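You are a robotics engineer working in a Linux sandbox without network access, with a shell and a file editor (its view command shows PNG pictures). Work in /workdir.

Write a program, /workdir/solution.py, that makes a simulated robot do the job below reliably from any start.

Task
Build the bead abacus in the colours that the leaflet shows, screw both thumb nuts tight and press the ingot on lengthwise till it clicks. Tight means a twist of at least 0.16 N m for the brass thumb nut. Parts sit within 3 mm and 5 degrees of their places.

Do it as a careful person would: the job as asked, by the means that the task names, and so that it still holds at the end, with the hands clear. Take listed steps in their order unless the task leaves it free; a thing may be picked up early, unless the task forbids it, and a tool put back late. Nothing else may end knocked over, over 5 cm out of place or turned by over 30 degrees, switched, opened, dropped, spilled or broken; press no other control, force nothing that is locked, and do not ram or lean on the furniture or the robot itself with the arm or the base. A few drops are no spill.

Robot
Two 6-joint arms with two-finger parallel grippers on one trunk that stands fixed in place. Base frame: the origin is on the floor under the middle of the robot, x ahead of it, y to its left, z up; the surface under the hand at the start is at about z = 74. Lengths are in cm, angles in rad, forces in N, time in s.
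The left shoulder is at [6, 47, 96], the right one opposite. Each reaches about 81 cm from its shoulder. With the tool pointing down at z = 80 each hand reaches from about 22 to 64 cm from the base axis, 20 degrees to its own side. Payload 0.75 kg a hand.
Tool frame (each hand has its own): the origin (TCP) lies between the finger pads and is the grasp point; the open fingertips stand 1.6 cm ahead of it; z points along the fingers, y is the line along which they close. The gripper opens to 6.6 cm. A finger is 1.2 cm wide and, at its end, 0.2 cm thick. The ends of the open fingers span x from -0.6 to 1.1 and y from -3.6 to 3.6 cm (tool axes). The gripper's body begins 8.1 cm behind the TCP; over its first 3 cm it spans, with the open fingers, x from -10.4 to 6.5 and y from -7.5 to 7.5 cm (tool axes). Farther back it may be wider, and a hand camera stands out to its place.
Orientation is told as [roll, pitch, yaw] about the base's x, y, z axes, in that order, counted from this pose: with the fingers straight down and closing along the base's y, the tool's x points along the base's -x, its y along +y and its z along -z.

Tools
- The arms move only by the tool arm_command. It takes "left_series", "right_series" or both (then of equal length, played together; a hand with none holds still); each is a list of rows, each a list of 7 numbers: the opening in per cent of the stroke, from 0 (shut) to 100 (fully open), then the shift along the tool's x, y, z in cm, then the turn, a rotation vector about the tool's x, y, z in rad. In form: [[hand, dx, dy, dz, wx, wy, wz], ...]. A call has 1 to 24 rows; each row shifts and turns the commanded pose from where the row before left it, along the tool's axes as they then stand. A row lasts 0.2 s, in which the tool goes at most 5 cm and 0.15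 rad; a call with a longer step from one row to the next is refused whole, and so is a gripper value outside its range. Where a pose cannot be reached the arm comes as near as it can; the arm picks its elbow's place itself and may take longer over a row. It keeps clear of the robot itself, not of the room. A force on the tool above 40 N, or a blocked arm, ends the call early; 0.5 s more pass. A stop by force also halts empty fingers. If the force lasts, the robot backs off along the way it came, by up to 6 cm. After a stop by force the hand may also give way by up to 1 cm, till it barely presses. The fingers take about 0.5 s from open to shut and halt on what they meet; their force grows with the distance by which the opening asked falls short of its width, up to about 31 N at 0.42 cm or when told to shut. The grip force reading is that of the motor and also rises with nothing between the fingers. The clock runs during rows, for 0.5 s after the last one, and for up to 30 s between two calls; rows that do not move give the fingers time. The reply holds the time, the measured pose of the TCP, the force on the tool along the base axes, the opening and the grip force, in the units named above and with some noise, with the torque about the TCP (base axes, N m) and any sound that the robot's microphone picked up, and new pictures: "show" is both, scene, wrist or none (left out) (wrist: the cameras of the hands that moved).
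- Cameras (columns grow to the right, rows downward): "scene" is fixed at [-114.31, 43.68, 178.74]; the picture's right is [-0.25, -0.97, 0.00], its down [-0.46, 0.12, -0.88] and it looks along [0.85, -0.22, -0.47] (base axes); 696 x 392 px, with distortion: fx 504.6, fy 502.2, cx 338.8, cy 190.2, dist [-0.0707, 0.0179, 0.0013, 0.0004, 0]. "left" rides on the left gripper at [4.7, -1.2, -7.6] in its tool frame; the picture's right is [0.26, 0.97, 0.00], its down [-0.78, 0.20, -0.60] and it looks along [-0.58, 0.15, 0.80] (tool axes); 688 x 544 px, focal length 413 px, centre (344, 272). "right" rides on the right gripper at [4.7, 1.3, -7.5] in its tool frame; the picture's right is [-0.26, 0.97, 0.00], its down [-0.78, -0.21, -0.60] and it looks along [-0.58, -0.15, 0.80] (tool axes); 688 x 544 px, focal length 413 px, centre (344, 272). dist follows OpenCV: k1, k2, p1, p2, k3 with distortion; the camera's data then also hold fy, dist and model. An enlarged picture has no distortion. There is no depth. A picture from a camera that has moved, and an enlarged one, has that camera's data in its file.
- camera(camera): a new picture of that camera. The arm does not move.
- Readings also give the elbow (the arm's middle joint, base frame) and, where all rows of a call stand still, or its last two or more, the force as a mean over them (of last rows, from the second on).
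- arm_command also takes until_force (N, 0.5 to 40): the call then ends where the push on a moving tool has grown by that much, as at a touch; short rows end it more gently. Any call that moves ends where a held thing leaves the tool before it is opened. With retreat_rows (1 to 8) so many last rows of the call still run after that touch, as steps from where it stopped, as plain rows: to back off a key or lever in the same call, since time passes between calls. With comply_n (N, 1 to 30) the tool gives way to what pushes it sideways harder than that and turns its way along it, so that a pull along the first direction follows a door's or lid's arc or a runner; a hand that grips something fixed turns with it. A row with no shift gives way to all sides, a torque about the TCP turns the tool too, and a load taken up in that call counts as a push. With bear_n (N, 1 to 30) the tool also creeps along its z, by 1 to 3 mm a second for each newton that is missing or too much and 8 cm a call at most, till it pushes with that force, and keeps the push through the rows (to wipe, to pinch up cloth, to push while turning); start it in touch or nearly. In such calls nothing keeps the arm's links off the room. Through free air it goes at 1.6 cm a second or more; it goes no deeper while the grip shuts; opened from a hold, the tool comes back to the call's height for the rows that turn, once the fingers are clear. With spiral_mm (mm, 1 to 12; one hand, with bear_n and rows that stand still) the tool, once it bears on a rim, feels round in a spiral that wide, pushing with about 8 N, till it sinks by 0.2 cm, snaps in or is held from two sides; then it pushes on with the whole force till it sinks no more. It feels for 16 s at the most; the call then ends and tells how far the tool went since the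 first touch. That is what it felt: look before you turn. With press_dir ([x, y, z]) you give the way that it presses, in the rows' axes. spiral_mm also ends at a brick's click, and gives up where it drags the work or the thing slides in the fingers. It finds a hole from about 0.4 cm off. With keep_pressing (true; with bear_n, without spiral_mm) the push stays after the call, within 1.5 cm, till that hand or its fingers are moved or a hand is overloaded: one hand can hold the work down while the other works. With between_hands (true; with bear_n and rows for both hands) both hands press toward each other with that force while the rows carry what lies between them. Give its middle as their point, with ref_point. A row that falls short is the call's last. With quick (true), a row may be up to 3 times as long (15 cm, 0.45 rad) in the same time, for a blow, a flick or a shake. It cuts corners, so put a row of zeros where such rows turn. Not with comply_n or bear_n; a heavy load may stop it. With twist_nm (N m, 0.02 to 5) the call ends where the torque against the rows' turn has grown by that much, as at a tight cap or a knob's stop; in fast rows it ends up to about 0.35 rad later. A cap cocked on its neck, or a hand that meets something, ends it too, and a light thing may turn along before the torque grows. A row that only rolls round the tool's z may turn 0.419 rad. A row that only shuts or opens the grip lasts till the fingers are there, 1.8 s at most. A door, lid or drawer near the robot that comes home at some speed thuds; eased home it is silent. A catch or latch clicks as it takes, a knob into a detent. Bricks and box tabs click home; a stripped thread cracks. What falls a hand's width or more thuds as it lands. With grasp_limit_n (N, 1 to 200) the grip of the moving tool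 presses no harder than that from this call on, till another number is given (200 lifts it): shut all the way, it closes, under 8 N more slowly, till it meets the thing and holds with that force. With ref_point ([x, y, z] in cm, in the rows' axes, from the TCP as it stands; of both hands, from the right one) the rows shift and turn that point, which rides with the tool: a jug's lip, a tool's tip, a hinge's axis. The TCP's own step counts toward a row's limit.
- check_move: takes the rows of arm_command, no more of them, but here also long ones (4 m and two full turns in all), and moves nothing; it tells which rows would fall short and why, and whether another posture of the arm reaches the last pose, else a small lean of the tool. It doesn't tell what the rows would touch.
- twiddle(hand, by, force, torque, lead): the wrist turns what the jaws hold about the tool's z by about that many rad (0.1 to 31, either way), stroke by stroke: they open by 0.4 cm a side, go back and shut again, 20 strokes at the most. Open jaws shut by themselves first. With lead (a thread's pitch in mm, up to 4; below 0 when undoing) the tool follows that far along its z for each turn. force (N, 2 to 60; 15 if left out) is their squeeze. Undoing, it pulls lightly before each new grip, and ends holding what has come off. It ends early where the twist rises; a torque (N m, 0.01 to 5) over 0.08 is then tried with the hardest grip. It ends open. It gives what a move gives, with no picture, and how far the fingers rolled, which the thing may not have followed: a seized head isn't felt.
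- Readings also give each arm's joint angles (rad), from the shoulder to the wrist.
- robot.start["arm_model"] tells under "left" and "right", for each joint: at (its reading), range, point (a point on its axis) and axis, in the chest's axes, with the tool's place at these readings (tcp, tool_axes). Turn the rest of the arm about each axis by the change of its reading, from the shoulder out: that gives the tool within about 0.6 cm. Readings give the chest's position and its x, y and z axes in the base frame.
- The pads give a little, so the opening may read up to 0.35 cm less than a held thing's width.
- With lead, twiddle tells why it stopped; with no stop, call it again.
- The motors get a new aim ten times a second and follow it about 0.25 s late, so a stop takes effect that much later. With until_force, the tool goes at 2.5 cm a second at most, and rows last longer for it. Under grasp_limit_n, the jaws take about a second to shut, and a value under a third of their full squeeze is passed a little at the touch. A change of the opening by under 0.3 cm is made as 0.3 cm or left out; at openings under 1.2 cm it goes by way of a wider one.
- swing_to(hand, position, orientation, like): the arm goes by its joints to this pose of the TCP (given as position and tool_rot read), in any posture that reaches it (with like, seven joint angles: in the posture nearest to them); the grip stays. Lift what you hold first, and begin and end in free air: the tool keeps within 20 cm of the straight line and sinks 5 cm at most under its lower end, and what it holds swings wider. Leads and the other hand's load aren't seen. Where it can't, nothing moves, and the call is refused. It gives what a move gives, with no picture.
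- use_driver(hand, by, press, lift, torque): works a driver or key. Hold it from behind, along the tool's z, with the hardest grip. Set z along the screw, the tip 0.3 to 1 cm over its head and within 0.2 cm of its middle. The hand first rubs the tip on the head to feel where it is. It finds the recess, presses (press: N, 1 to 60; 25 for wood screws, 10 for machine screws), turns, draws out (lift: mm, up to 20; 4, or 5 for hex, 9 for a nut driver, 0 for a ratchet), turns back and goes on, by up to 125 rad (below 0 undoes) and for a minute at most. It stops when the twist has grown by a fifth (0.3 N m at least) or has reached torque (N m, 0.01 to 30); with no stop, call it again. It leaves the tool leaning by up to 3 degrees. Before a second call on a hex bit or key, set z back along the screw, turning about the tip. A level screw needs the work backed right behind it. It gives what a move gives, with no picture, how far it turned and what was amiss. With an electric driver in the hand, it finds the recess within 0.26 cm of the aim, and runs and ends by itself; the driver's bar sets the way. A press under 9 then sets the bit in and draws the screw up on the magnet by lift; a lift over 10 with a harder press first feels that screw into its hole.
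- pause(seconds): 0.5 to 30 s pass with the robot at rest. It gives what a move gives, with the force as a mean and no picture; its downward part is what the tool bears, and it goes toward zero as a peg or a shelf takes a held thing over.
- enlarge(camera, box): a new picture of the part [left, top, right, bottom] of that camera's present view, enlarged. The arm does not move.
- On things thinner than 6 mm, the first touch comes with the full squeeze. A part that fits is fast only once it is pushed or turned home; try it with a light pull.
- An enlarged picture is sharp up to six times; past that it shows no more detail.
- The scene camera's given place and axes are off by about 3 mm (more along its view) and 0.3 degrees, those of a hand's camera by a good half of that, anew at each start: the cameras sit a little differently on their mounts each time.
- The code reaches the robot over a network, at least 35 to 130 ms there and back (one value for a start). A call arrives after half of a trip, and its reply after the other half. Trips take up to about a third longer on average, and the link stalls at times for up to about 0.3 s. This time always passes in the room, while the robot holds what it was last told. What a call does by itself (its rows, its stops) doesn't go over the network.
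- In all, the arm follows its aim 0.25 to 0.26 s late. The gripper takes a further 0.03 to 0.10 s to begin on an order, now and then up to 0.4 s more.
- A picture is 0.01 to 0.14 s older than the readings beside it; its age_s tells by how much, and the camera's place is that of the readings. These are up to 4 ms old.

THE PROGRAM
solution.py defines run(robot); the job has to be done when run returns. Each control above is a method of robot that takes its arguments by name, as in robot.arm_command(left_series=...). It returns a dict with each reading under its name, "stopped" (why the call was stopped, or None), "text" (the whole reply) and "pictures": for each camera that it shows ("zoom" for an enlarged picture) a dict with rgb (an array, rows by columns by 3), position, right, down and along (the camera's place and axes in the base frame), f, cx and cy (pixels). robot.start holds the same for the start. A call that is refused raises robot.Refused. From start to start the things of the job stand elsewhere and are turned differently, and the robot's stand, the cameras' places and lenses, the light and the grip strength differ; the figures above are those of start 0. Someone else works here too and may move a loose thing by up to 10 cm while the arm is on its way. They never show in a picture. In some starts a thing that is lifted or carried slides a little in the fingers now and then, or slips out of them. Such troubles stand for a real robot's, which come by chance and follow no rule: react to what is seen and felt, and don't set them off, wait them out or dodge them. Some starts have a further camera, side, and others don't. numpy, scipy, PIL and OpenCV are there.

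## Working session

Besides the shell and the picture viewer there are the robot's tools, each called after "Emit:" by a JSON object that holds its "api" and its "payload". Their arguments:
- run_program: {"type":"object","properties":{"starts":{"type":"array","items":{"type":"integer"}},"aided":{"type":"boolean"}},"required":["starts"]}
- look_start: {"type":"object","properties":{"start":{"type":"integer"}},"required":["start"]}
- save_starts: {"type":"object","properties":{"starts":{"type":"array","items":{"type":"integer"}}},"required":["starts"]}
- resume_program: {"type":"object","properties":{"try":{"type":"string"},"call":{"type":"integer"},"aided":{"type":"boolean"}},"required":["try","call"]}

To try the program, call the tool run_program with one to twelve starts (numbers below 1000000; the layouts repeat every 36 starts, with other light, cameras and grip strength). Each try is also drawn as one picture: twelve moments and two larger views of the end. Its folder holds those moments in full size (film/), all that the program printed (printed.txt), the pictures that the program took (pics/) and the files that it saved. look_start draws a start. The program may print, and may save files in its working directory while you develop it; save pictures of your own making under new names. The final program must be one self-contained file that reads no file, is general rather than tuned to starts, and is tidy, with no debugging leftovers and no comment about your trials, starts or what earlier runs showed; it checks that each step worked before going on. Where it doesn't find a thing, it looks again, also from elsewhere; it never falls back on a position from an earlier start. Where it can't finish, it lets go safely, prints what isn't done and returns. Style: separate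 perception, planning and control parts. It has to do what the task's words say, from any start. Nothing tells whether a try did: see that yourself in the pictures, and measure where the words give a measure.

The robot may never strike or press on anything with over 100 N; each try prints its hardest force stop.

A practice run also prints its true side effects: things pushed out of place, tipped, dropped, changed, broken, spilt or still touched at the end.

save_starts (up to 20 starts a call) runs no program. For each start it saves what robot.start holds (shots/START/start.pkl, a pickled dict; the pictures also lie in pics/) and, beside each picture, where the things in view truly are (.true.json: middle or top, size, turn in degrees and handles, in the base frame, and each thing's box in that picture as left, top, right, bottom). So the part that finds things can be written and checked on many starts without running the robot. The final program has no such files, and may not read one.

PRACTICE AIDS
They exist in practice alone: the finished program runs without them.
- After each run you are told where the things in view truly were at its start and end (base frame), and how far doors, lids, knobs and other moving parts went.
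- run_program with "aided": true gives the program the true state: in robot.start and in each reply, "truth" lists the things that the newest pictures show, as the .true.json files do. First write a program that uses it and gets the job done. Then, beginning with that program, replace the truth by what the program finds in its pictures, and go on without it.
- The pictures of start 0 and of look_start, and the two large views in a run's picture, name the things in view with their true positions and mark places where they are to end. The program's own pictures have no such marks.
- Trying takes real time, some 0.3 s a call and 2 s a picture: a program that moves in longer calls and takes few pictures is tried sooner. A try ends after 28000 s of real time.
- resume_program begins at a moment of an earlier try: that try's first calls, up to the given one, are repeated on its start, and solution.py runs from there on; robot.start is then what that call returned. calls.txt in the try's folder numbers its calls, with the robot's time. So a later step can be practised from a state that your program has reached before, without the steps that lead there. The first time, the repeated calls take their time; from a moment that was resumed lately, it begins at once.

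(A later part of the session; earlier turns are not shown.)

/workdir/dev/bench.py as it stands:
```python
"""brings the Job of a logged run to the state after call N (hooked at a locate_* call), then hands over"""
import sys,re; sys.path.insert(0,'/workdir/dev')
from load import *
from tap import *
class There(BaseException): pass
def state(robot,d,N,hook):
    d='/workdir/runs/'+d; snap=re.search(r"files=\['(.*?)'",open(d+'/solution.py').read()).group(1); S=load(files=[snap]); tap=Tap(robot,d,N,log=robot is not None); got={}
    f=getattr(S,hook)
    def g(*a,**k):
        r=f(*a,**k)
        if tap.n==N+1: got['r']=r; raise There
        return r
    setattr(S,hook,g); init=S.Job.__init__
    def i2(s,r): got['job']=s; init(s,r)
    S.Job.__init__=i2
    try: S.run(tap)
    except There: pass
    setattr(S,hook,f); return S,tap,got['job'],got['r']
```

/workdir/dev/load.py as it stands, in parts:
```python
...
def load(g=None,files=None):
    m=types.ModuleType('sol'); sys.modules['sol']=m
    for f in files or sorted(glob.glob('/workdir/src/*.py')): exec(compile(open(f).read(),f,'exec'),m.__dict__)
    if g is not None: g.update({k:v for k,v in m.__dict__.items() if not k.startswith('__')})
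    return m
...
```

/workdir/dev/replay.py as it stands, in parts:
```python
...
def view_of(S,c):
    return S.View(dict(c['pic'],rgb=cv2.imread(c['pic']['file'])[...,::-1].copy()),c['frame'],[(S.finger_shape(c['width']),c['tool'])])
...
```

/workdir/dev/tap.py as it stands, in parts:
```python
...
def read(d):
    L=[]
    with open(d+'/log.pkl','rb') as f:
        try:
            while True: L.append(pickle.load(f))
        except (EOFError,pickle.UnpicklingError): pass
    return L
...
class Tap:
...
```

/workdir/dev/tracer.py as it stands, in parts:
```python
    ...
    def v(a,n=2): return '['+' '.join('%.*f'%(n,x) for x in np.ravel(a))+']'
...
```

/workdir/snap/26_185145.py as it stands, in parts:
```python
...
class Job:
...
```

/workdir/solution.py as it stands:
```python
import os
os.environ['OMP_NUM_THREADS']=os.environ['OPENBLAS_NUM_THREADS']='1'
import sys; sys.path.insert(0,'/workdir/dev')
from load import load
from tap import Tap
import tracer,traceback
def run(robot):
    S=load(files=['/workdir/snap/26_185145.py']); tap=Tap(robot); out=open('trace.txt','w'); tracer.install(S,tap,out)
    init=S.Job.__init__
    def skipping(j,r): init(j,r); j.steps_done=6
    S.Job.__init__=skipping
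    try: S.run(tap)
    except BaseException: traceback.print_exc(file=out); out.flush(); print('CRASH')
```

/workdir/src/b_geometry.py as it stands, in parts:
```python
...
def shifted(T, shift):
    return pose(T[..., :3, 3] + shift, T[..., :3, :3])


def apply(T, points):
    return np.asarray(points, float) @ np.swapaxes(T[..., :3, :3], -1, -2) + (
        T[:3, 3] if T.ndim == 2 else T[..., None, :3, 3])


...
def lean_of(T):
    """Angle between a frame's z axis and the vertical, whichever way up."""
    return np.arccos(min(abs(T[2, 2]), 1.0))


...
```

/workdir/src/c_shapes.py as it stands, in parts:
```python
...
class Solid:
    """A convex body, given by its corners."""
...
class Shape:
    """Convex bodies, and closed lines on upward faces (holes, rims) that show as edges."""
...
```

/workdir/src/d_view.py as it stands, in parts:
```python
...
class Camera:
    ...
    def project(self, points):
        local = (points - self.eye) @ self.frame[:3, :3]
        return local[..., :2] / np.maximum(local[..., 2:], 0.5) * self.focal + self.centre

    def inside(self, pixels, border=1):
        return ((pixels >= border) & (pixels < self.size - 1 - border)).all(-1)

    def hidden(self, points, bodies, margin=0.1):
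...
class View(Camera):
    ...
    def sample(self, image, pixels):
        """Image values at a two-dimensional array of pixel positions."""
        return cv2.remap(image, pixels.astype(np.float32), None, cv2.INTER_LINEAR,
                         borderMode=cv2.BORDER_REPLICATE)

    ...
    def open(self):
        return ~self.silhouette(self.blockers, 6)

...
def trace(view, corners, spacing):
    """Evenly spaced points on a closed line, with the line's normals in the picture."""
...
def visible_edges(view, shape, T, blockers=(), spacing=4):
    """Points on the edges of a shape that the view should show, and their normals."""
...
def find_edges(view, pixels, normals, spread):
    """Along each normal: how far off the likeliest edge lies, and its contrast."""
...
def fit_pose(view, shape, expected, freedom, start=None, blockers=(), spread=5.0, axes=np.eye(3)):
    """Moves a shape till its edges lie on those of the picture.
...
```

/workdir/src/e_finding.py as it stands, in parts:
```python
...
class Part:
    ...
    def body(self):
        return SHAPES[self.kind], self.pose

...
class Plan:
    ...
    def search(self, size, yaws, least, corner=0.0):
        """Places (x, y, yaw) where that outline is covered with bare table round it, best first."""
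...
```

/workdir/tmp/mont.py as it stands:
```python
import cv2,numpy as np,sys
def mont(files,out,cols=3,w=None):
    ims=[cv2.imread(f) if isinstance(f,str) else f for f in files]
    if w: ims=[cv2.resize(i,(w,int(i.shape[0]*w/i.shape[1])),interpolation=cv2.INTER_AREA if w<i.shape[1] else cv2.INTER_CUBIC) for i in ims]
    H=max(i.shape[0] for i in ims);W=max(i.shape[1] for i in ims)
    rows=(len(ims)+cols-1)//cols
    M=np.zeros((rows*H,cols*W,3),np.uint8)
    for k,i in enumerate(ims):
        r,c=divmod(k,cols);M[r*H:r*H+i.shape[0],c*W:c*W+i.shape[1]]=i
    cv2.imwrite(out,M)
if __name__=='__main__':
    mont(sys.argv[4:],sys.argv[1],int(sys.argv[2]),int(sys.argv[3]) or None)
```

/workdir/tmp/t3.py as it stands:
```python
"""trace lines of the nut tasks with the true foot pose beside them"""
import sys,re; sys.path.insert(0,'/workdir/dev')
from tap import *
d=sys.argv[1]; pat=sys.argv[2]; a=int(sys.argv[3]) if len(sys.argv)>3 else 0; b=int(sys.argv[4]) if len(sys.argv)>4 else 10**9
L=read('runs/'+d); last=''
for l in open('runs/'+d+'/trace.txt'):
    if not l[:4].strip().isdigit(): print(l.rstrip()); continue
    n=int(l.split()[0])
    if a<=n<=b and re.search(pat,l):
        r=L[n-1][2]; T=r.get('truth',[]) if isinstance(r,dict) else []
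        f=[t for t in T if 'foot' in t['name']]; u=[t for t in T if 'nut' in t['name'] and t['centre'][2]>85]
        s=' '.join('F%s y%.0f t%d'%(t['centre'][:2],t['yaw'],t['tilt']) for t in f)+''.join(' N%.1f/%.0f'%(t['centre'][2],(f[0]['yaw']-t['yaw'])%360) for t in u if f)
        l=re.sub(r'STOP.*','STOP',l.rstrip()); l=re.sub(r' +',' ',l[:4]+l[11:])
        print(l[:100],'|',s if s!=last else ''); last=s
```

View /workdir/tmp/v.png

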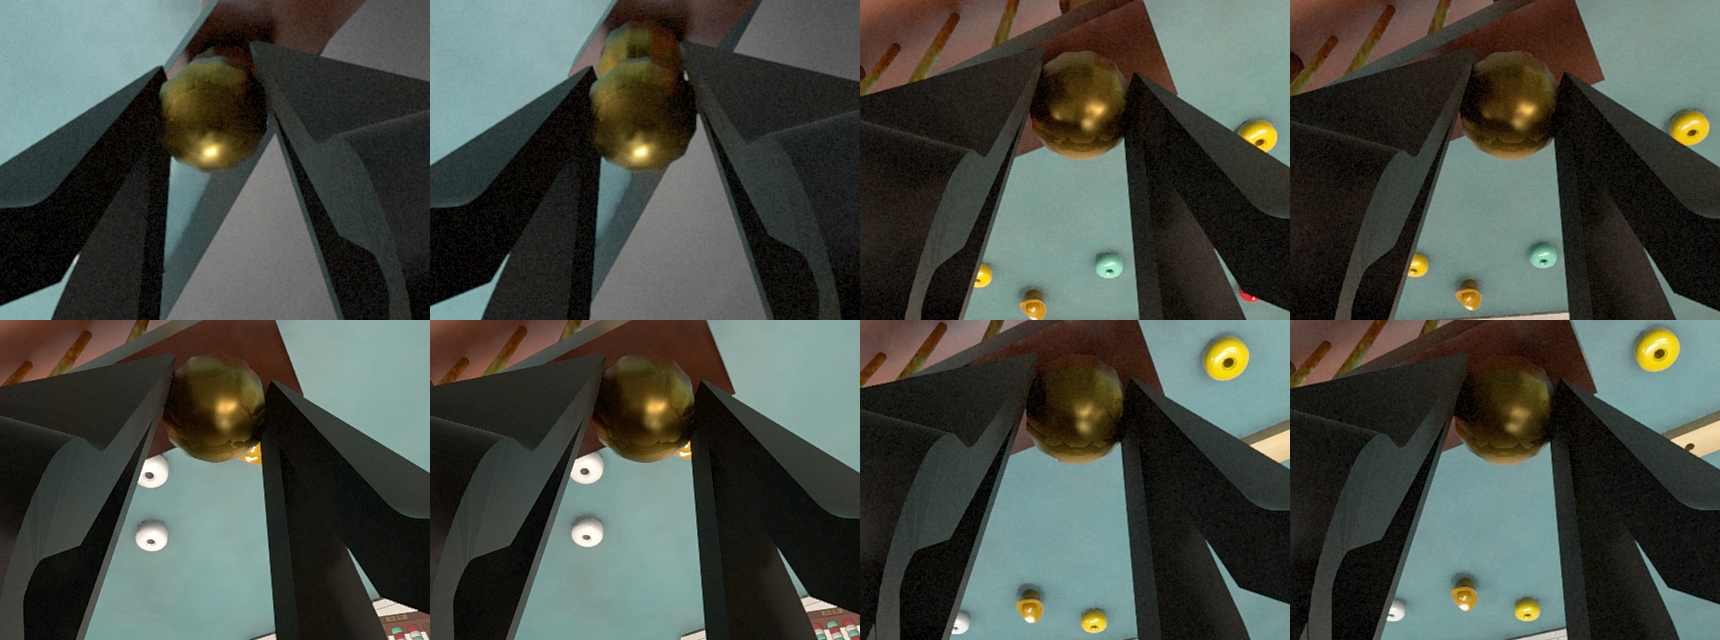

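```bash
cd /workdir && cat > tmp/col1.py <<'E'
import sys,re,pickle; sys.path.insert(0,'/workdir/dev')
from load import *; from tap import *
for d in sys.argv[1:]:
    txt=open(d+'/solution.py').read(); snap=re.search(r"files=\['(.*?)'",txt).group(1); S=load(files=[snap]); tap=Tap(None,d,log=False); out=[]
    last=max(int(l.split()[0]) for l in open(d+'/trace.txt') if 'CAUGHT' in l or 'MISS loose' in l); tap.old=tap.old[:last+1]
    init=S.Job.__init__
    def skipping(j,r,init=init): init(j,r); j.steps_done=6
    S.Job.__init__=skipping
    f=S.came_along
    def g(b,a,body,held,f=f):
        r=f(b,a,body,held); cams=[i for i in range(tap.n) if tap.old[i][0]=='camera'][-2:]
        vs=[dict(pic=next(iter(tap.old[i][2]['pictures'].values())),frame=v.frame,tool=v.blockers[0][1],width=v.blockers[0][0].solids[0].corners[0,1]*2+.03) for i,v in zip(cams,(b,a))]
        out.append(dict(d=d,n=tap.n,views=vs,foot=body[1],solids=[s.corners for s in body[0].solids],nut=held[1],r=r)); return r
    S.came_along=g
    try: S.run(tap)
    except End as e: print(d,e,len(out))
    pickle.dump(out,open(d+'/pull.pkl','wb'))
E
export OMP_NUM_THREADS=1 OPENBLAS_NUM_THREADS=1; (timeout 550 python3 tmp/col1.py runs/022_start11 runs/022_start6 runs/021_start4  > tmp/p1.txt 2>&1 & timeout 550 python3 tmp/col1.py runs/022_start2 runs/022_start9 runs/021_start2 > tmp/p2.txt 2>&1; wait); cat tmp/p1.txt tmp/p2.txt | cut -c1-200; python3 tmp/t3.py 021_start4 '.' 165 235 | cut -c1-150
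```

```text
runs/022_start11 log ended 1
runs/022_start6 log ended 2
Setback: the leaflet can't be read
Setback: the left hand doesn't get to where it should
runs/021_start4 log ended 3
runs/022_start2 log ended 2
runs/022_start9 log ended 2
runs/021_start2 log ended 3
 166 settle in 1 [0.01 -0.04 0.09] | F[28.4, 0.2] y-79 t0
 166 aim off 0.05 in 0 lean 0.1 | 
 167 grip w 2.94 | 
 168 held sup 1.00 n 193 [-0.06 -0.06 1.96] d[-0.07 -0.06 -0.01][0.0 0.4 0.1] | 
 170 travel [32 -1 100] err [-0.1 -0.0 0.1] 4.7s | 
 171 held sup 0.96 n 196 [-0.06 -0.15 2.02] d[0.00 -0.09 0.06][-0.1 -0.3 -0.1] | 
 171 foot sup 0.76 n 121 [0.17 -0.15 0.02][-0.1 0.2 -1.8] -true[-0.14 -0.28 0.02] | 
 173 settle in 1 [-0.02 0.07 0.12] | 
 174 held sup 0.95 n 195 [-0.05 -0.11 2.01] d[0.01 0.04 -0.01][0.2 0.1 -0.0] | 
 174 aim off 0.08 in 0 lean 0.3 | 
 175 sink 1.78 -> [-0.04 -0.01 -0.89] F 8.0 | 
 176 held sup 0.96 n 197 [-0.03 -0.12 1.99] d[0.01 -0.00 -0.02][0.0 -0.1 -0.3] | 
 177 thread MISS | F[28.3, 0.2] y-78 t0
 179 travel [25 -3 100] err [-0.0 -0.1 -0.0] 7.7s | 
 180 held sup 0.97 n 188 [0.07 0.01 1.98] d[0.10 0.13 -0.01][0.2 2.5 -0.1] | 
 180 foot sup 0.97 n 120 [-0.28 0.10 -0.09][0.0 0.4 1.2] -true[-0.23 -0.17 -0.09] | 
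 182 settle in 1 [-0.01 -0.06 -0.22] | 
 183 held sup 0.96 n 186 [0.07 0.01 1.99] d[0.00 -0.00 0.01][-0.1 0.0 0.1] | 
 184 aim off 0.07 in 1 lean 2.6 | 
 185 sink 1.41 -> [0.04 0.10 -1.00] F 1.2 | 
 186 held sup 0.97 n 187 [0.07 0.03 1.98] d[-0.00 0.02 -0.01][-0.0 0.5 -0.2] | 
 186 thread depth 0.58 | 
 187 aim off 0.13 in 0 lean 2.9 | 
 189 aim off 0.01 in 1 lean 3.3 | 
 192 travel [24 -1 101] err [-0.1 -0.1 0.1] 3.9s | 
 193 foot sup 0.91 n 588 [-0.17 -0.07 0.03][0.2 0.9 0.2] -true[-0.21 -0.26 0.03] | 
 193 mounted rail sup 1.00 n 298 [-0.06 0.04 0.07][0.0 -0.0 -0.0] | 
 193 SEEN 1 of 1 seated 1 | 
 193 SEEN 0 of 0 seated 0 | 
 194 travel [30 -45 104] err [0.1 0.0 0.1] 4.2s | 
 194 TASK left nut [35.4 19.2] tilt 0 cost 2.1 slot [8.3 16.6] | 
 195 travel [35 19 82] err [-0.0 0.0 0.1] 3.1s | 
 196 part nut sup 0.64 n 55 x9 [0.04 0.02 -0.00][0.0 -0.0 0.0] | 
 198 settle in 1 [-0.15 -0.07 0.00] | 
 199 aim off 0.11 in 1 lean 0.4 | 
 200 grip w 2.16 | 
 201 held sup 0.75 n 52 x9 [-0.19 0.06 1.96] d[-0.10 0.06 -0.03][0.0 0.3 -0.0] | 
 203 travel [27 3 100] err [-0.1 -0.1 -0.1] 3.9s | 
 204 held sup 0.85 n 52 [-0.32 0.02 2.03] d[-0.12 -0.04 0.06][-0.2 0.2 -0.0] | 
 204 foot sup 0.93 n 393 [-0.14 0.21 -0.04][-0.0 0.1 0.0] -true[-0.21 -0.07 -0.04] | 
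 206 settle in 1 [-0.11 0.06 -0.11] | 
 207 held sup 0.78 n 51 [-0.29 0.04 1.99] d[0.03 0.02 -0.04][-0.1 -0.2 -0.0] | 
 207 foot sup 0.88 n 350 [-0.01 -0.00 -0.02][0.1 0.1 0.0] -true[-0.19 -0.08 -0.02] | 
 210 aim off 0.03 in 3 lean 1.0 | 
 211 sink 1.03 -> [-0.02 -0.09 -0.46] F 5.7 | 
 212 roll 0.700 at -0.557 tw 0.06 F 6.9 w 2.16 [26.13 7.97 93.34] | 
 214 sink -0.60 -> [0.03 -0.02 0.70] F -0.3 | 
 215 MISS loose rise 0.65 | 
 216 thread MISS | 
 217 travel [30 10 100] err [-0.0 0.0 -0.1] 1.6s | 
 218 held sup 0.85 n 52 [-0.21 0.04 2.00] d[0.08 -0.00 0.01][-0.1 -0.1 -0.0] | 
 218 foot sup 0.88 n 319 [-0.10 -0.03 -0.06][-0.1 0.0 -0.1] -true[-0.28 -0.11 -0.06] | 
 220 settle in 1 [-0.02 -0.10 0.04] | 
 221 held sup 0.88 n 51 [-0.17 0.05 1.99] d[0.04 0.02 -0.01][-0.1 -0.2 -0.0] | 
 221 foot sup 0.87 n 333 [0.06 0.00 -0.05][0.2 0.0 0.3] -true[-0.21 -0.12 -0.06] | 
 224 aim off 0.08 in 3 lean 0.5 | 
 225 sink 1.06 -> [0.03 0.08 -0.62] F 8.5 | F[28.2, 0.1] y-78 t0
 226 roll 0.700 at 0.228 tw 0.09 F 11.1 w 2.16 [26.29 8.30 93.20] | 
 228 sink -0.60 -> [-0.03 0.00 0.01] F -6.0 | 
 229 sink -0.60 -> [-0.01 0.01 0.01] F -6.0 | F[28.2, 0.2] y-78 t0
 230 sink -0.60 -> [-0.04 0.05 0.04] F -5.5 | 
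 231 sink -0.60 -> [-0.01 0.01 0.02] F -6.7 | 
 232 CAUGHT rise 0.09 | 
 233 sink 0.38 -> [-0.04 0.02 -0.07] F 5.9 | F[28.1, 0.2] y-78 t0
 233 thread depth 0.16 | 
 234 roll 2.363 at 2.594 tw 0.04 F 3.4 w 2.16 [26.25 8.28 93.16] | 
```

```bash
cd /workdir && cat > tmp/v2.py <<'E'
import sys,glob; sys.path.insert(0,'/workdir/dev')
from replay import *; S=load(globals())
for f in sorted(glob.glob('runs/*/pull.pkl')):
  for c in pickle.load(open(f,'rb')):
    b,a=[view_of(S,v) for v in c['views']]; sh=Shape([Solid(x) for x in c['solids']]); held=(SHAPES['nut'],c['nut'])
    P,N=visible_edges(b,sh,c['foot'],blockers=[held]); out=[]
    for k in (120,10000):
        near=norm(P-c['nut'][:3,3],axis=1).argsort()[:k]; across=N[near,None]*np.arange(-8,9)[:,None]
        moved,stayed=(v.project(P[near])[:,None]+across for v in (b,a))
        ok=a.sample(np.uint8(a.open),stayed).all(1)&a.inside(stayed).all(1)
        e=[norm(a.sample(a.rgb,px)-b.sample(b.rgb,moved),axis=-1)[ok].mean() for px in (moved,stayed)]
        out.append('n%d moved %.1f stayed %.1f r %.2f'%(ok.sum(),*e,e[1]/e[0]))
    fr=np.array([0.4,0.4,0.15,0.005,0.005,0.03]); f1=fit_pose(b,sh,c['foot'],fr,blockers=[held],spread=8); f2=fit_pose(a,sh,f1.pose,fr/8,blockers=[held],spread=2)
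    print(c['d'][5:],c['n'],c['r'],'rise %.2f'%(a.eye[2]-b.eye[2]),' | '.join(out),'| sup %.2f %.2f'%(f1.support,f2.support))
E
python3 tmp/v2.py; grep -h -B4 -E "CAUGHT|MISS loose" runs/02[12]_*/trace.txt | grep -E "sink -|CAUGHT|MISS" | awk '{ if ($3=="sink") printf "%s>%s(F%s) ",$4,$8,$10; else print $3}'
```

```text
021_start2 181 True rise 0.04 n110 moved 7.4 stayed 19.8 r 2.69 | n220 moved 8.7 stayed 18.5 r 2.13 | sup 0.68 0.79
021_start2 447 False rise 0.42 n89 moved 70.1 stayed 18.3 r 0.26 | n89 moved 70.1 stayed 18.3 r 0.26 | sup 0.60 0.68
021_start2 466 True rise 0.42 n119 moved 26.0 stayed 29.0 r 1.11 | n315 moved 23.7 stayed 23.1 r 0.98 | sup 0.48 0.24
021_start4 215 False rise 0.65 n119 moved 30.9 stayed 11.1 r 0.36 | n361 moved 25.9 stayed 11.1 r 0.43 | sup 0.77 0.77
021_start4 232 True rise 0.09 n118 moved 16.3 stayed 17.6 r 1.08 | n271 moved 18.1 stayed 18.3 r 1.01 | sup 0.82 0.81
021_start4 466 True rise 0.08 n105 moved 5.4 stayed 12.1 r 2.25 | n231 moved 6.9 stayed 11.4 r 1.65 | sup 0.88 0.89
022_start11 184 False rise 0.28 n109 moved 15.0 stayed 9.8 r 0.65 | n273 moved 19.6 stayed 14.9 r 0.76 | sup 0.94 0.67
022_start2 179 True rise 0.42 n109 moved 22.9 stayed 30.0 r 1.31 | n217 moved 36.5 stayed 44.2 r 1.21 | sup 0.78 0.36
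022_start2 318 True rise 0.65 n115 moved 22.4 stayed 28.3 r 1.26 | n337 moved 28.2 stayed 26.0 r 0.92 | sup 0.85 0.64
022_start6 145 True rise 0.63 n115 moved 20.0 stayed 22.5 r 1.13 | n219 moved 29.5 stayed 31.3 r 1.06 | sup 0.88 0.38
022_start6 289 False rise 0.74 n119 moved 33.8 stayed 33.2 r 0.98 | n321 moved 36.3 stayed 29.8 r 0.82 | sup 0.94 0.60
022_start9 152 True rise 0.37 n103 moved 26.4 stayed 32.1 r 1.22 | n291 moved 31.6 stayed 29.3 r 0.93 | sup 0.93 0.48
022_start9 312 True rise 0.31 n110 moved 15.9 stayed 18.8 r 1.18 | n209 moved 24.5 stayed 28.2 r 1.15 | sup 0.73 0.58
-0.60>0.03](F-5.7) -0.60>0.01](F-5.1) -0.60>0.01](F-6.6) -0.60>0.02](F-6.5) CAUGHT
-0.60>0.02](F-5.7) -0.60>0.03](F-5.7) -0.60>0.01](F-5.4) -0.60>0.01](F-5.2) CAUGHT
-0.60>0.04](F-5.5) -0.60>-0.00](F-5.4) -0.60>0.01](F-5.5) -0.60>0.02](F-5.2) CAUGHT
-0.60>0.05](F-4.7) -0.60>0.02](F-4.8) -0.60>0.01](F-5.3) -0.60>0.01](F-4.4) CAUGHT
-0.60>0.00](F-4.8) -0.60>-0.00](F-5.5) -0.60>0.02](F-6.1) -0.60>-0.00](F-6.3) CAUGHT
-0.60>0.09](F-0.3) -0.60>0.18](F-1.2) -0.60>0.26](F-0.1) MISS
-0.60>0.43](F-1.1) CAUGHT
-0.60>0.70](F-0.3) MISS
-0.60>0.01](F-6.0) -0.60>0.01](F-6.0) -0.60>0.04](F-5.5) -0.60>0.02](F-6.7) CAUGHT
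-0.60>0.01](F-5.3) -0.60>0.02](F-5.3) -0.60>0.01](F-4.1) -0.60>0.01](F-4.6) CAUGHT
-0.60>0.02](F-5.6) -0.60>0.02](F-6.1) -0.60>-0.00](F-3.7) -0.60>-0.00](F-4.9) CAUGHT
-0.60>0.27](F-5.7) -0.60>0.26](F-4.8) CAUGHT
-0.60>-0.00](F-4.4) -0.60>0.02](F-3.8) -0.60>0.01](F-3.5) -0.60>0.01](F-3.3) CAUGHT
-0.70>0.03](F-6.7) -1.00>0.28](F-5.6) MISS
-0.70>0.07](F-5.6) -1.00>0.36](F-5.4) CAUGHT
-0.70>0.18](F-5.7) -1.00>0.50](F-6.6) CAUGHT
-0.70>0.22](F-4.2) -1.00>0.42](F-5.5) CAUGHT
-0.70>0.04](F-6.2) -1.00>0.21](F-6.7) -1.30>0.56](F-6.3) MISS
-0.70>0.09](F-5.1) -1.00>0.33](F-6.2) CAUGHT
-0.70>0.06](F-5.6) -1.00>0.34](F-6.5) CAUGHT
```

```bash
cd /workdir && python3 tmp/t3.py 021_start2 '.' 452 475 | cut -c1-150; cat > tmp/v3.py <<'E'
import sys,glob; sys.path.insert(0,'/workdir/dev')
from tap import *
# free-air vertical force reading after upward / downward moves, per run
for d in sorted(glob.glob('runs/018_*')+glob.glob('runs/02[12]_*')):
    L=read(d); up=[];dn=[]; last={}
    for name,k,r in L:
        if isinstance(r,str): continue
        for h in('left','right'):
            if h+'_position' not in r: continue
            p=np.array(r[h+'_position'])
            if h in last and h+'_series' in k and k[h+'_series'][0][0]>99:
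                dz=p[2]-last[h][2]
                if abs(dz)>.5 and p[2]>95: (up if dz>0 else dn).append(r[h+'_wrist_force'][2])
            last[h]=p
    print(d[5:],'up',np.percentile(up,[5,50,95]).round(1),'down',np.percentile(dn,[5,50,95]).round(1))
E
python3 tmp/v3.py
```

```text
 452 settle in 1 [0.03 0.11 0.41] | F[20.6, -17.4] y77 t0 N93.8/278 N91.7/68
 453 held sup 0.71 n 56 x9 [-0.35 -0.06 1.40] d[0.13 0.02 -0.05][-0.1 -0.1 0.0] -true[0.51 0.16 -0.3 | 
 453 foot sup 0.76 n 484 [0.13 -0.15 -0.13][-0.9 -0.3 0.1] -true[0.17 0.14 -0.24] | 
 461 aim off 0.08 in 8 lean 0.5 | F[20.5, -17.2] y76 t1 N93.9/278 N91.7/68
 462 sink 1.80 -> [-0.06 0.07 -0.07] F 22.9 | F[20.5, -17.2] y76 t1 N93.8/277 N91.7/68
 463 roll 0.700 at 1.824 tw 0.13 F 8.2 w 2.00 [22.09 -8.69 92.25] | F[20.9, -17.5] y76 t3 N92.6/328 N91.8/68
 465 sink -0.60 -> [0.33 -0.24 0.43] F -1.1 | F[21.2, -17.4] y71 t0 N93.0/324 N91.7/68
 466 CAUGHT rise 0.42 | 
 467 sink 0.73 -> [-0.11 -0.02 -0.62] F 2.8 | F[21.2, -17.5] y71 t0 N92.4/323 N91.7/68
 467 thread depth 0.47 | 
 468 roll 0.769 at 2.591 tw 0.18 F 3.1 w 2.00 [22.38 -8.69 92.04] | F[21.5, -18.1] y69 t0 N92.4/6 N91.7/68
 471 roll -2.249 at 0.352 tw -0.14 F 5.0 w 3.70 [22.54 -8.94 91.83] | F[23.5, -17.9] y76 t4 N91.9/67
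 472 nut sup 0.27 n 92 x9 NONE | 
 473 roll -3.152 at -2.807 tw -0.10 F 0.5 w 3.70 [22.35 -9.05 91.55] | F[22.4, -17.0] y65 t4 N91.9/68
 474 nut sup 0.26 n 93 x9 NONE | 
 474 !!!! SETBACK in take_nut : the nut doesn't show on its stud | 
018_start1 up [-4.5  1.3  3.3] down [-3.1  2.1  3.1]
018_start10 up [-4.5  1.   3. ] down [-2.6  1.6  2.8]
018_start3 up [-4.8  1.   3.1] down [-2.   2.   2.7]
018_start5 up [-5.3  1.6  3.2] down [-4.   1.9  2.9]
018_start7 up [-4.2  0.8  2.9] down [-3.   1.8  2.6]
018_start8 up [-5.2  1.2  3.1] down [-4.1  2.   2.9]
021_start11 up [-5.7  1.3  2.8] down [-2.6  1.7  2.5]
021_start12 up [-4.8  1.7  3.3] down [-3.4  1.8  2.9]
021_start2 up [-4.8  1.1  3.1] down [-4.1  1.9  2.8]
021_start4 up [-4.7  1.   3.3] down [-3.8  1.8  3. ]
021_start6 up [-5.1  1.2  3.3] down [-4.   1.9  2.9]
021_start9 up [-5.   1.2  3.2] down [-3.4  2.   2.9]
022_start11 up [-5.1  1.   3.1] down [-3.  2.  3.]
022_start2 up [-3.7  1.   3.4] down [-2.8  1.3  2.6]
022_start6 up [-5.1  1.2  3.3] down [-2.3  2.1  3. ]
022_start9 up [-4.4  0.8  3.2] down [-3.5  1.9  2.6]
```

```bash
cd /workdir && cat > tmp/v2.py <<'E'
import sys,glob; sys.path.insert(0,'/workdir/dev')
from replay import *; S=load(globals())
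for f in sorted(glob.glob('runs/*/pull.pkl')):
  for c in pickle.load(open(f,'rb')):
    b,a=[view_of(S,v) for v in c['views']]; sh=Shape([Solid(x) for x in c['solids']]); held=(SHAPES['nut'],c['nut'])
    if a.eye[2]-b.eye[2]<.2: continue
    fr=np.array([0.4,0.4,0.15,0.005,0.005,0.03]); T=fit_pose(b,sh,c['foot'],fr,blockers=[held],spread=8).pose
    P,N=visible_edges(b,sh,T,[held]); f1,c1=find_edges(b,b.project(P),N,1.5); f2,c2=find_edges(a,a.project(P),N,5)
    ok=(abs(f1)<1.5)&(c1>.05)&a.inside(a.project(P),8)&~a.hidden(P,a.blockers+[(held[0],shifted(held[1],a.eye-b.eye))])
    d=abs(f2-f1)[ok]
    g=fit_pose(a,sh,T,np.array([.5,.5,.5,.05,.05,.05]),blockers=[held],spread=10); stud=apply(inv(T),c['nut'][:3,3])
    print(c['d'][5:],c['n'],c['r'],'rise %.2f'%(a.eye[2]-b.eye[2]),'n',ok.sum(),'share<1.5,2.5',np.mean(d<1.5).round(2),np.mean(d<2.5).round(2),'median %.1f'%np.median(d),'| sup %.2f'%g.support,apply(g.pose,stud)-apply(T,stud),'tilt %.1f'%np.degrees(lean_of(inv(T)@g.pose)))
E
python3 tmp/v2.py
```

```text
021_start2 447 False rise 0.42 n 53 share<1.5,2.5 0.45 0.55 median 1.9 | sup 0.81 [-0.07  0.04 -0.41] tilt 0.6
021_start2 466 True rise 0.42 n 136 share<1.5,2.5 0.53 0.68 median 1.4 | sup 0.34 [ 0.39 -0.07 -0.2 ] tilt 0.1
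021_start4 215 False rise 0.65 n 283 share<1.5,2.5 0.95 0.98 median 0.2 | sup 0.80 [-0.01 -0.01  0.04] tilt 0.1
022_start11 184 False rise 0.28 n 262 share<1.5,2.5 0.57 0.76 median 0.9 | sup 0.87 [ 0.17 -0.02 -0.49] tilt 1.1
022_start2 179 True rise 0.42 n 188 share<1.5,2.5 0.23 0.39 median 3.3 | sup 0.86 [-0.   -0.22  0.44] tilt 1.6
022_start2 318 True rise 0.65 n 292 share<1.5,2.5 0.12 0.25 median 3.1 | sup 0.81 [ 0.03 -0.01  0.67] tilt 2.4
022_start6 145 True rise 0.63 n 182 share<1.5,2.5 0.2 0.48 median 2.6 | sup 0.76 [-0.12 -0.08  0.4 ] tilt 1.9
022_start6 289 False rise 0.74 n 298 share<1.5,2.5 0.25 0.4 median 3.0 | sup 0.87 [ 0.19 -0.05  0.19] tilt 2.1
022_start9 152 True rise 0.37 n 286 share<1.5,2.5 0.33 0.52 median 2.4 | sup 0.86 [-0.07 -0.14 -0.42] tilt 0.9
022_start9 312 True rise 0.31 n 158 share<1.5,2.5 0.39 0.66 median 1.7 | sup 0.80 [ 0.05 -0.09  0.31] tilt 1.1
```

```bash
cd /workdir && python3 tmp/t3.py 022_start2 'TASK|TIGHT|SETBACK|NOTE|snap|roll|grip|SEEN|mounted' 402 470 | cut -c1-140; for r in "9 225 290" "6 215 262" "9 375 430"; do set -- $r; echo == $1; python3 tmp/t3.py 022_start$1 'TIGHT|SETBACK|NOTE|roll 0.[24]|grip|mounted' $2 $3 | cut -c1-140| sed 's/\[2[0-9. -]*\] |/|/; s/F\[[^]]*\]//'; done
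```

```text
 402 roll 0.450 at -1.021 tw 0.11 F 0.3 w 2.30 [28.29 7.99 93.07] | F[26.6, -0.3] y-99 t0 N91.7/357 N91.7/143
 403 roll 0.450 at -0.570 tw 0.18 F 0.2 w 2.30 [28.28 7.96 93.07] | F[26.6, -0.3] y-99 t0 N91.7/22 N91.7/143
 404 roll 0.200 at -0.364 tw 0.15 F -0.4 w 2.30 [28.26 7.95 93.06] | F[26.6, -0.3] y-99 t0 N91.7/34 N91.7/143
 405 roll 0.200 at -0.165 tw 0.17 F -0.2 w 2.30 [28.25 7.94 93.06] | F[26.6, -0.3] y-99 t0 N91.7/45 N91.7/143
 406 roll 0.200 at 0.031 tw 0.21 F -0.2 w 2.30 [28.24 7.95 93.05] | F[26.6, -0.3] y-99 t0 N91.7/56 N91.7/143
 406 TIGHTEN 0.16 | 
 409 roll 0.307 at 0.346 tw 0.05 F -0.1 w 3.70 [28.41 7.79 93.05] | F[26.6, -0.3] y-99 t0 N91.7/57 N91.7/143
 411 roll -3.146 at -2.792 tw -0.07 F -1.5 w 3.70 [28.39 7.96 93.06] | 
 417 grip w 2.20 | F[26.6, -0.3] y-99 t0 N91.7/56 N91.7/143
 418 roll 0.450 at -2.344 tw 0.25 F -0.4 w 2.17 [28.27 8.26 93.01] | F[26.6, -0.3] y-99 t0 N91.7/77 N91.7/143
 419 roll 0.200 at -2.154 tw 0.20 F 0.0 w 2.17 [28.32 8.25 93.00] | F[26.6, -0.3] y-99 t0 N91.7/87 N91.7/143
 420 roll 0.200 at -1.953 tw 0.30 F 0.1 w 2.17 [28.32 8.24 93.00] | F[26.6, -0.2] y-98 t0 N91.7/99 N91.7/144
 421 roll 0.200 at -1.754 tw 0.27 F 0.0 w 2.17 [28.34 8.23 93.00] | F[26.5, -0.2] y-98 t0 N91.7/109 N91.7/144
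 421 TIGHTEN 0.25 | 
 430 mounted nut sup 0.84 n 43 [0.03 -0.08 0.10][0.0 0.0 -0.0] | F[26.5, -0.2] y-98 t0 N91.7/109
 430 SEEN 1 of 1 seated 1 | 
 432 mounted nut sup 0.74 n 47 x3 [0.05 0.06 0.42][-0.0 0.0 -0.0] | F[26.5, -0.2] y-98 t0
 432 mounted nut sup 0.67 n 43 x3 [0.08 -0.04 0.15][0.0 0.0 0.0] | 
 435 mounted nut sup 0.74 n 42 x3 [-0.00 0.02 0.04][-0.0 -0.0 0.0] | 
 435 SEEN 2 of 2 seated 2 | 
 435 SEEN 0 of 0 seated 0 | 
 435 TASK right ingot [32.4 -18.9] tilt 0 cost 0.1 slot [0.0 16.6] | 
 440 grip w 2.48 | F[26.5, -0.2] y-98 t0 N91.7/109
 456 press F 21.0 [0.04 -0.02] z 92.47 heard: snap | F[26.5, -0.2] y-98 t0
 461 mounted ingot sup 0.85 n 66 [0.02 0.02 0.03][-0.0 -0.0 0.9] | F[26.6, -0.2] y-98 t0 N91.7/109
 461 SEEN 1 of 1 seated 1 | 
== 9
 225 roll 0.450 at 0.142 tw 0.09 F 0.2 w 2.22 |  y89 t0
 226 roll 0.450 at 0.597 tw 0.08 F 0.8 w 2.22 |  y88 t0
 227 roll 0.450 at 1.046 tw 0.11 F -0.2 w 2.21 | 
 228 roll 0.450 at 1.491 tw 0.10 F 0.1 w 2.21 | 
 229 roll 0.450 at 1.938 tw 0.07 F -0.2 w 2.21 | 
 230 roll 0.450 at 2.395 tw 0.11 F 0.3 w 2.21 | 
 231 roll 0.205 at 2.597 tw 0.11 F 1.0 w 2.21 |  y88 t0
 238 grip w 2.17 | 
 239 roll 0.450 at -2.345 tw 0.09 F -0.9 w 2.17 | 
 240 roll 0.450 at -1.893 tw 0.04 F -2.3 w 2.17 | 
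 241 roll 0.450 at -1.449 tw 0.10 F -2.3 w 2.17 | 
 242 roll 0.450 at -0.999 tw 0.15 F -0.6 w 2.17 | 
 243 roll 0.200 at -0.793 tw 0.14 F -0.7 w 2.17 | 
 244 roll 0.200 at -0.595 tw 0.13 F -0.5 w 2.17 | 
 245 roll 0.200 at -0.394 tw 0.13 F 0.0 w 2.17 | 
 245 TIGHTEN 0.09 | 
 252 grip w 2.18 | 
 253 roll 0.450 at -2.357 tw 0.22 F 0.6 w 2.17 | 
 254 roll 0.200 at -2.153 tw 0.24 F 0.2 w 2.17 | 
 255 roll 0.200 at -1.957 tw 0.22 F 0.2 w 2.17 | 
 256 roll 0.200 at -1.756 tw 0.25 F -0.3 w 2.18 | 
 256 TIGHTEN 0.20 | 
 262 grip w 2.24 | 
 263 roll 0.450 at -2.356 tw 0.28 F 0.1 w 2.18 | 
 264 roll 0.200 at -2.152 tw 0.27 F -0.8 w 2.23 | 
 265 roll 0.200 at -1.953 tw 0.29 F -0.6 w 2.24 | 
 266 roll 0.200 at -1.747 tw 0.08 F -0.2 w 2.16 |  y88 t0
 266 TIGHTEN 0.23 | 
 274 mounted nut sup 0.79 n 42 x3 [0.01 0.11 0.44][-0.0 0.0 -0.0] |  y88 t0
 276 mounted nut sup 0.95 n 43 [-0.02 0.06 0.09][-0.0 0.0 0.0] | 
 281 grip w 2.29 | 
== 6
 215 roll 0.450 at 1.694 tw 0.07 F -0.6 w 2.18 |  y-88 t0
 216 roll 0.450 at 2.139 tw 0.07 F 2.2 w 2.18 | 
 217 roll 0.450 at 2.591 tw 0.09 F 0.0 w 2.18 | 
 224 grip w 2.18 | 
 225 roll 0.450 at -2.349 tw 0.07 F 1.4 w 2.18 |  y-88 t0
 226 roll 0.450 at -1.908 tw 0.13 F 0.4 w 2.18 | 
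 227 roll 0.450 at -1.457 tw 0.18 F 0.4 w 2.18 | 
 228 roll 0.200 at -1.261 tw 0.21 F 0.3 w 2.18 | 
 229 roll 0.200 at -1.063 tw 0.19 F -0.4 w 2.18 |  y-88 t0
 230 roll 0.200 at -0.862 tw 0.26 F 0.2 w 2.18 |  y-89 t0
 230 TIGHTEN 0.21 | 
 239 grip w 2.27 |  y-88 t0
 240 roll 0.450 at -2.343 tw 0.30 F 0.2 w 2.18 | 
 241 roll 0.200 at -2.141 tw 0.21 F 0.5 w 2.18 | 
 242 roll 0.200 at -1.939 tw 0.20 F 0.0 w 2.21 |  y-89 t0
 243 roll 0.200 at -1.738 tw 0.26 F -0.4 w 2.21 |  y-89 t0
 243 TIGHTEN 0.25 | 
 251 mounted nut sup 0.88 n 43 [-0.05 -0.07 0.06][-0.0 -0.0 -0.0] |  y-89 t0
 257 grip w 2.16 | 
== 9
 376 grip w 2.22 |  y88 t0
 378 roll 0.450 at -1.313 tw 0.11 F 2.6 w 2.20 | 
 379 roll 0.450 at -0.865 tw 0.06 F 0.3 w 2.20 | 
 380 roll 0.450 at -0.412 tw 0.07 F 1.7 w 2.18 | 
 381 roll 0.450 at 0.040 tw 0.09 F 2.5 w 2.20 | 
 382 roll 0.450 at 0.485 tw 0.11 F 0.7 w 2.20 | 
 383 roll 0.450 at 0.935 tw 0.09 F 2.6 w 2.20 | 
 384 roll 0.450 at 1.391 tw 0.10 F 3.7 w 2.20 | 
 385 roll 0.450 at 1.838 tw 0.05 F 0.2 w 2.18 | 
 386 roll 0.450 at 2.283 tw 0.05 F 0.3 w 2.18 | 
 394 grip w 2.18 | 
 395 roll 0.450 at -2.364 tw 0.10 F 4.7 w 2.18 | 
 396 roll 0.450 at -1.920 tw 0.13 F 1.6 w 2.18 | 
 397 roll 0.200 at -1.720 tw 0.12 F 1.7 w 2.18 | 
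 398 roll 0.200 at -1.524 tw 0.15 F 2.4 w 2.18 | 
 399 roll 0.200 at -1.321 tw 0.16 F -0.4 w 2.18 | 
 399 TIGHTEN 0.12 | 
 406 grip w 2.20 | 
 407 roll 0.450 at -2.352 tw 0.23 F -0.6 w 2.20 | 
 408 roll 0.200 at -2.155 tw 0.18 F -0.6 w 2.20 | 
 409 roll 0.200 at -1.952 tw 0.23 F -0.2 w 2.20 | 
 410 roll 0.200 at -1.751 tw 0.24 F 4.1 w 2.21 | 
 410 TIGHTEN 0.19 | 
 416 grip w 2.20 | 
 417 roll 0.450 at -2.357 tw 0.26 F -0.9 w 2.21 | 
 418 roll 0.200 at -2.155 tw 0.19 F 0.1 w 2.24 | 
 419 roll 0.200 at -1.950 tw 0.12 F 0.7 w 2.00 |  y87 t0
 420 !!!! SETBACK in roll : a part slipped out of the right hand | 
 429 mounted nut sup 0.74 n 42 x3 [0.02 -0.07 0.09][0.0 0.0 0.0] | 
```

```bash
cd /workdir && cat > tmp/v4.py <<'E'
import sys,glob; sys.path.insert(0,'/workdir/dev')
from tap import *
from scipy.spatial.transform import Rotation
def rows(d,a,b):
    L=read(d); out=[]
    for n,(name,k,r) in enumerate(L):
        if not a<=n<=b or isinstance(r,str): continue
        for h in('left','right'):
            s=k.get(h+'_series')
            if not s or s[0][0]>1: continue
            turn=sum(x[6] for x in s)
            T=r.get('truth',[]); f=[t for t in T if 'foot' in t['name']]; p=np.array(r[h+'_position']); u=[t for t in T if 'nut' in t['name'] and np.linalg.norm(t['centre']-p)<3]
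            if abs(turn)>.01 or 1: out.append('%d:%.2f/%s/%.2f/F%.0f'%(n,turn,'%d'%((f[0]['yaw']-u[0]['yaw'])%360) if u and f else '?',r[h+'_moment'][2],r[h+'_wrist_force'][2]))
    return out
if __name__=='__main__':
    L=read('runs/022_start2'); print([t for t in L[420][2]['truth'] if 'nut' in t['name']][0]); print(L[420][2]['text'][:900])
    for d in('runs/019_start3','runs/020_start3'):
        L=read(d); print(d,len(L)); print(' '.join(rows(d,0,10**9)[-75:]))
E
python3 tmp/v4.py; cat tmp/e1.py
```

```text
{'name': 'brass thumb nut', 'centre': [27.7, 8.0, 91.7], 'size': [2.4, 2.4, 2.2], 'yaw': 153.0, 'tilt': 0, 'foot_top_z': [90.6, 92.8]}
time_s: 712.4
left_position: [28.11, 8.41, 92.99]
left_tool_rot: [0.014, -0.001, 0.705]
left_wrist_force: [2.2, -3.9, 0.0]
left_moment: [0.07, 0.05, 0.27]
left_gripper_width: 2.17
left_grasp_force: 33.4
left_joint angles: [1.049, 0.361, 0.0, 1.515, 0.002, 1.279, 1.752]
left_elbow: [13.98, 33.01, 122.0]
right_position: [24.84, -9.64, 90.87]
right_tool_rot: [0.049, 0.436, -1.623]
right_wrist_force: [-0.4, 1.0, 2.8]
right_moment: [-0.05, -0.13, 0.04]
right_gripper_width: 2.95
right_grasp_force: 33.2
right_joint angles: [1.03, 0.093, 0.0, 2.056, 0.278, 0.599, 2.464]
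right_elbow: [10.52, -39.59, 125.3]
left joints allow a turn about the tool's z of: [4.712, -1.222]
chest position: [-0.01, -0.01, 96.0]
chest axes: [[1.0, 0.0, 0.0], [0.0, 1.0, 0.0001], [0.0, -0.0001, 1.0]]
runs/019_start3 790
668:1.80/168/0.09/F-0 669:-0.02/168/-0.08/F0 675:0.00/167/-0.10/F0 676:1.80/267/0.07/F1 677:1.80/9/0.07/F0 678:1.80/111/0.08/F0 679:-0.02/111/-0.09/F0 689:0.00/112/0.08/F-0 690:-0.00/112/0.07/F-0 691:-0.00/112/0.06/F7 692:-0.00/112/0.03/F8 693:-0.00/112/-0.06/F8 694:-0.00/112/0.06/F9 695:-0.15/104/-0.07/F10 696:-0.15/96/-0.08/F11 697:-0.30/79/-0.11/F10 698:-0.30/62/-0.12/F11 699:0.00/62/-0.03/F-0 703:0.00/61/0.07/F0 704:-0.00/61/0.01/F7 705:-0.00/61/0.05/F7 706:-0.00/61/0.01/F11 707:0.15/70/0.08/F11 708:0.15/78/0.11/F12 709:0.15/88/0.11/F11 710:0.15/96/0.05/F14 711:0.15/105/0.08/F11 712:0.15/114/0.08/F12 713:0.15/123/0.07/F10 714:0.15/131/0.13/F13 715:0.15/140/0.15/F13 716:0.15/149/0.19/F11 717:-0.02/149/-0.10/F-1 721:0.00/149/-0.02/F0 722:-0.00/149/-0.10/F-0 723:-0.00/149/-0.05/F5 724:-0.00/149/-0.07/F4 725:-0.00/149/-0.04/F9 726:-0.15/149/-0.01/F6 727:-0.15/145/-0.15/F8 728:-0.30/127/-0.11/F11 729:-0.30/110/-0.08/F10 730:-0.00/110/-0.10/F-1 734:0.00/110/-0.06/F1 735:-0.00/110/0.08/F5 736:-0.00/110/0.06/F6 737:-0.00/110/0.06/F11 738:0.15/119/0.11/F9 739:0.15/127/0.08/F13 740:0.15/136/0.07/F11 741:0.15/144/0.16/F11 742:0.15/153/0.26/F10 743:0.15/158/0.34/F9 744:0.15/158/0.29/F12 745:0.15/161/0.14/F12 746:0.15/169/0.17/F9 747:0.15/178/0.18/F9 748:-0.01/178/-0.07/F1 766:0.00/178/-0.12/F1 767:-0.00/178/-0.07/F7 768:-0.00/178/-0.09/F12 769:-0.15/178/-0.29/F8 770:-0.15/178/-0.20/F9 771:-0.30/178/-0.18/F8 772:-0.30/165/-0.15/F9 773:0.00/164/-0.12/F-0 781:0.00/164/0.02/F1 782:-0.00/164/0.07/F0 783:-0.00/164/0.08/F5 784:-0.00/164/0.09/F5 785:-0.00/164/0.07/F9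 786:0.45/165/0.25/F12 787:0.45/171/0.16/F14 788:0.45/194/0.24/F12 789:0.00/195/0.08/F1
runs/020_start3 854
724:0.00/158/0.09/F-0 725:-0.00/158/0.10/F1 726:-0.00/158/0.05/F5 727:-0.00/158/0.12/F7 728:-0.60/132/-0.09/F10 729:0.00/132/-0.02/F0 735:0.00/132/0.06/F0 736:-0.00/132/0.01/F2 737:-0.00/132/0.06/F8 738:0.91/161/0.40/F8 739:-0.02/161/0.00/F2 744:0.00/161/-0.06/F-0 745:-0.00/161/-0.05/F-0 746:-0.00/161/-0.07/F5 747:-0.00/161/-0.10/F6 748:-0.60/160/-0.26/F3 749:0.00/160/-0.09/F-1 753:0.00/160/0.08/F1 754:-0.00/160/0.05/F8 755:-0.60/130/-0.13/F6 756:0.00/130/-0.07/F-1 762:0.00/130/-0.09/F1 763:-0.00/130/-0.07/F-0 764:-0.00/130/-0.05/F4 765:0.71/155/0.31/F4 766:0.24/158/0.34/F2 767:-0.02/158/0.05/F2 774:0.00/158/0.06/F1 775:-0.00/158/0.05/F8 776:-0.60/131/-0.13/F7 781:0.00/131/0.09/F-0 782:-0.00/131/0.02/F1 783:-0.00/131/-0.03/F4 784:-0.00/131/0.05/F5 785:-0.00/131/0.02/F8 786:0.70/155/0.31/F7 787:0.23/161/0.33/F4 788:-0.02/161/0.05/F4 793:0.00/161/0.09/F3 794:-0.00/161/0.09/F11 795:-0.60/133/-0.09/F5 796:0.00/133/-0.04/F5 802:0.00/133/0.05/F0 803:-0.00/133/0.01/F4 804:-0.00/133/0.05/F3 805:-0.00/133/0.05/F7 806:0.72/155/0.35/F5 807:0.18/159/0.33/F7 808:-0.02/159/0.09/F0 813:0.00/159/-0.08/F-0 814:-0.00/159/-0.02/F1 815:-0.00/159/-0.01/F2 816:-0.00/159/-0.09/F6 817:-0.60/129/-0.08/F6 818:0.00/129/-0.03/F-0 823:0.00/129/-0.05/F0 824:-0.00/129/-0.05/F-0 825:-0.00/129/-0.02/F3 826:-0.00/129/-0.02/F7 827:0.70/154/0.29/F8 828:0.26/162/0.34/F9 829:-0.02/162/0.01/F-0 837:0.00/162/0.04/F-0 838:-0.00/162/0.04/F2 839:-0.00/162/-0.01/F8 840:-0.60/133/-0.15/F8 844:0.00/133/0.07/F-2 845:-0.00/133/0.09/F-0 846:-0.00/133/0.11/F4 847:-0.00/133/-0.05/F1 848:-0.00/133/-0.02/F7 849:-0.00/133/-0.05/F11 850:0.72/154/0.26/F8 851:0.18/157/0.33/F8 852:-0.02/158/0.01/F-0
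import os
os.environ['OMP_NUM_THREADS']='1'
import sys,traceback; sys.path.insert(0,'/workdir/dev')
from bench import *
def run(robot):
    S,tap,job,seen=state(robot,'018_start3',684,'locate_nut'); arm=job.busy; hand=S.Hand(arm,job.scene); out=open('exp.txt','w')
    def say(*a): print(*a,file=out,flush=True)
    def tr(w): return min((t for t in tap.last['truth'] if w in t['name']),key=lambda t:t['centre'][1])
    say(seen[:3,3],tr('nut'),tr('foot'),arm.pose[:3,3])
    off=seen[:3,3]-(np.array(tr('nut')['centre'])-[0,0,1.1]); say('off',off)
    def log(tag=''):
        n,f=tr('nut'),tr('foot'); say(tag,'q %.0f tw %.2f lag %.3f F %.0f w %.2f nut %.0f foot %.0f t%d z %.2f'%(np.degrees(arm.rolled),arm.twist,(arm.command[5]-arm.reading[5])*arm.model.signs[5],arm.push,arm.width,S.wrap(f['yaw']-n['yaw']-150,360),f['yaw'],f['tilt'],arm.pose[2,3]))
    def take(h,dx=0):
        hand.let_go(room=1.5 if arm.width<3 else 0); arm.roll(-1.0-arm.rolled+.01,per_row=.38)
        nut=S.upright(*(np.array(tr('nut')['centre'])-[0,0,1.1]+off)); tool=nut@S.pose(S.UP*h,S.tool_axes(S.yaw_of(arm.pose)+np.pi)); tool=tool@S.pose([-dx,0,0])
        hand.settle(tool,(0,0,1),heights=(-.1,.1)); arm.aim(tool,(0,0,1),tolerance=(.08,.2)); arm.grip(0.); say('h %.2f'%(arm.pose[2,3]-nut[2,3]),'grasp',tap.last['right_grasp_force'])
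    def press(F):
        over=arm.pose[:2,3]
        for _ in range(5):
            if arm.push<F-1.5: arm.press(min(4,F-arm.push),over)
    def turn(step,n,per_row):
        for _ in range(n): arm.roll(step,per_row=per_row); log()
    def rel(): return S.wrap(tr('foot')['yaw']-tr('nut')['yaw']-150,360)
    for h,F,per,nm in ((2.0,7,.03,.22),(2.0,7,.03,.28),(2.0,7,.06,.28),(2.0,3,.03,.28),(2.2,7,.03,.28),(1.85,7,.03,.28),(2.0,7,.03,.36),(2.0,11,.03,.28)):
        say('=== h',h,'F',F,'per',per,'twist',nm)
        try:
            for _ in range(4):
                if rel()<-15: break
                take(1.9); press(7); arm.roll(-.6,per_row=.1); arm.relax(); log('loosened')
            take(h); press(F); log('start'); st=arm.roll(np.radians(-rel())+.6,per_row=per,twist_nm=nm); log('STOP' if st else 'ran')
            hand.let_go(room=1.5); log('open')
        except S.Setback as e: say('SETBACK',e); log()
        except Exception: traceback.print_exc(file=out); break
```

```bash
cd /workdir && cat > tmp/v5.py <<'E'
import sys,glob; sys.path.insert(0,'/workdir/dev')
from tap import *
for d in sys.argv[1:]:
    L=read(d); out=[]; cum=0; last=None; lastf=None
    for n,(name,k,r) in enumerate(L):
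        if isinstance(r,str): continue
        for w in('crack','strip'):
            if w in r['text']: print(d,n,w)
        for h in('left','right'):
            s=k.get(h+'_series')
            if not s or s[0][0]>1: continue
            turn=sum(x[6] for x in s); p=np.array(r[h+'_position'])
            if turn<.1 or abs(sum(x[3] for x in s))>.01 or not 91<p[2]<94.5: continue
            T=r.get('truth',[]); f=[t for t in T if 'foot' in t['name']]; u=[t for t in T if 'nut' in t['name'] and np.linalg.norm(t['centre']-p)<3]
            if u and f and u[0]['centre'][2]<91.75: out.append('%d:%.2f%s/%d/f%d/%.2f/F%.0f'%(n,turn,'S' if r['stopped'] else '',(f[0]['yaw']-u[0]['yaw'])%360,f[0]['yaw'],r[h+'_moment'][2],r[h+'_wrist_force'][2]))
    print(d,' '.join(out[:34]))
E
python3 tmp/v5.py runs/018_* runs/021_*
```

```text
runs/018_start1 
runs/018_start10 
runs/018_start3 677:1.80/9/f80/0.07/F0 678:1.80/111/f80/0.08/F0 690:1.80S/152/f80/-0.29/F3 725:1.80S/161/f79/-0.17/F0
runs/018_start5 
runs/018_start7 
runs/018_start8 
runs/021_start11 
runs/021_start12 
runs/021_start2 547:2.75S/68/f67/-0.26/F-2 555:0.80/68/f66/0.10/F1 568:0.80/69/f67/0.13/F4 584:0.80/70/f68/0.18/F6 594:0.80/70/f69/0.11/F1 676:1.45S/70/f79/-0.14/F0 690:0.80/70/f80/0.09/F4 773:1.47S/70/f79/-0.31/F-1 785:0.80/70/f76/0.17/F8 795:0.80/70/f77/0.22/F3 807:0.80S/71/f82/0.13/F0
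runs/021_start4 
runs/021_start6 
runs/021_start9 
```

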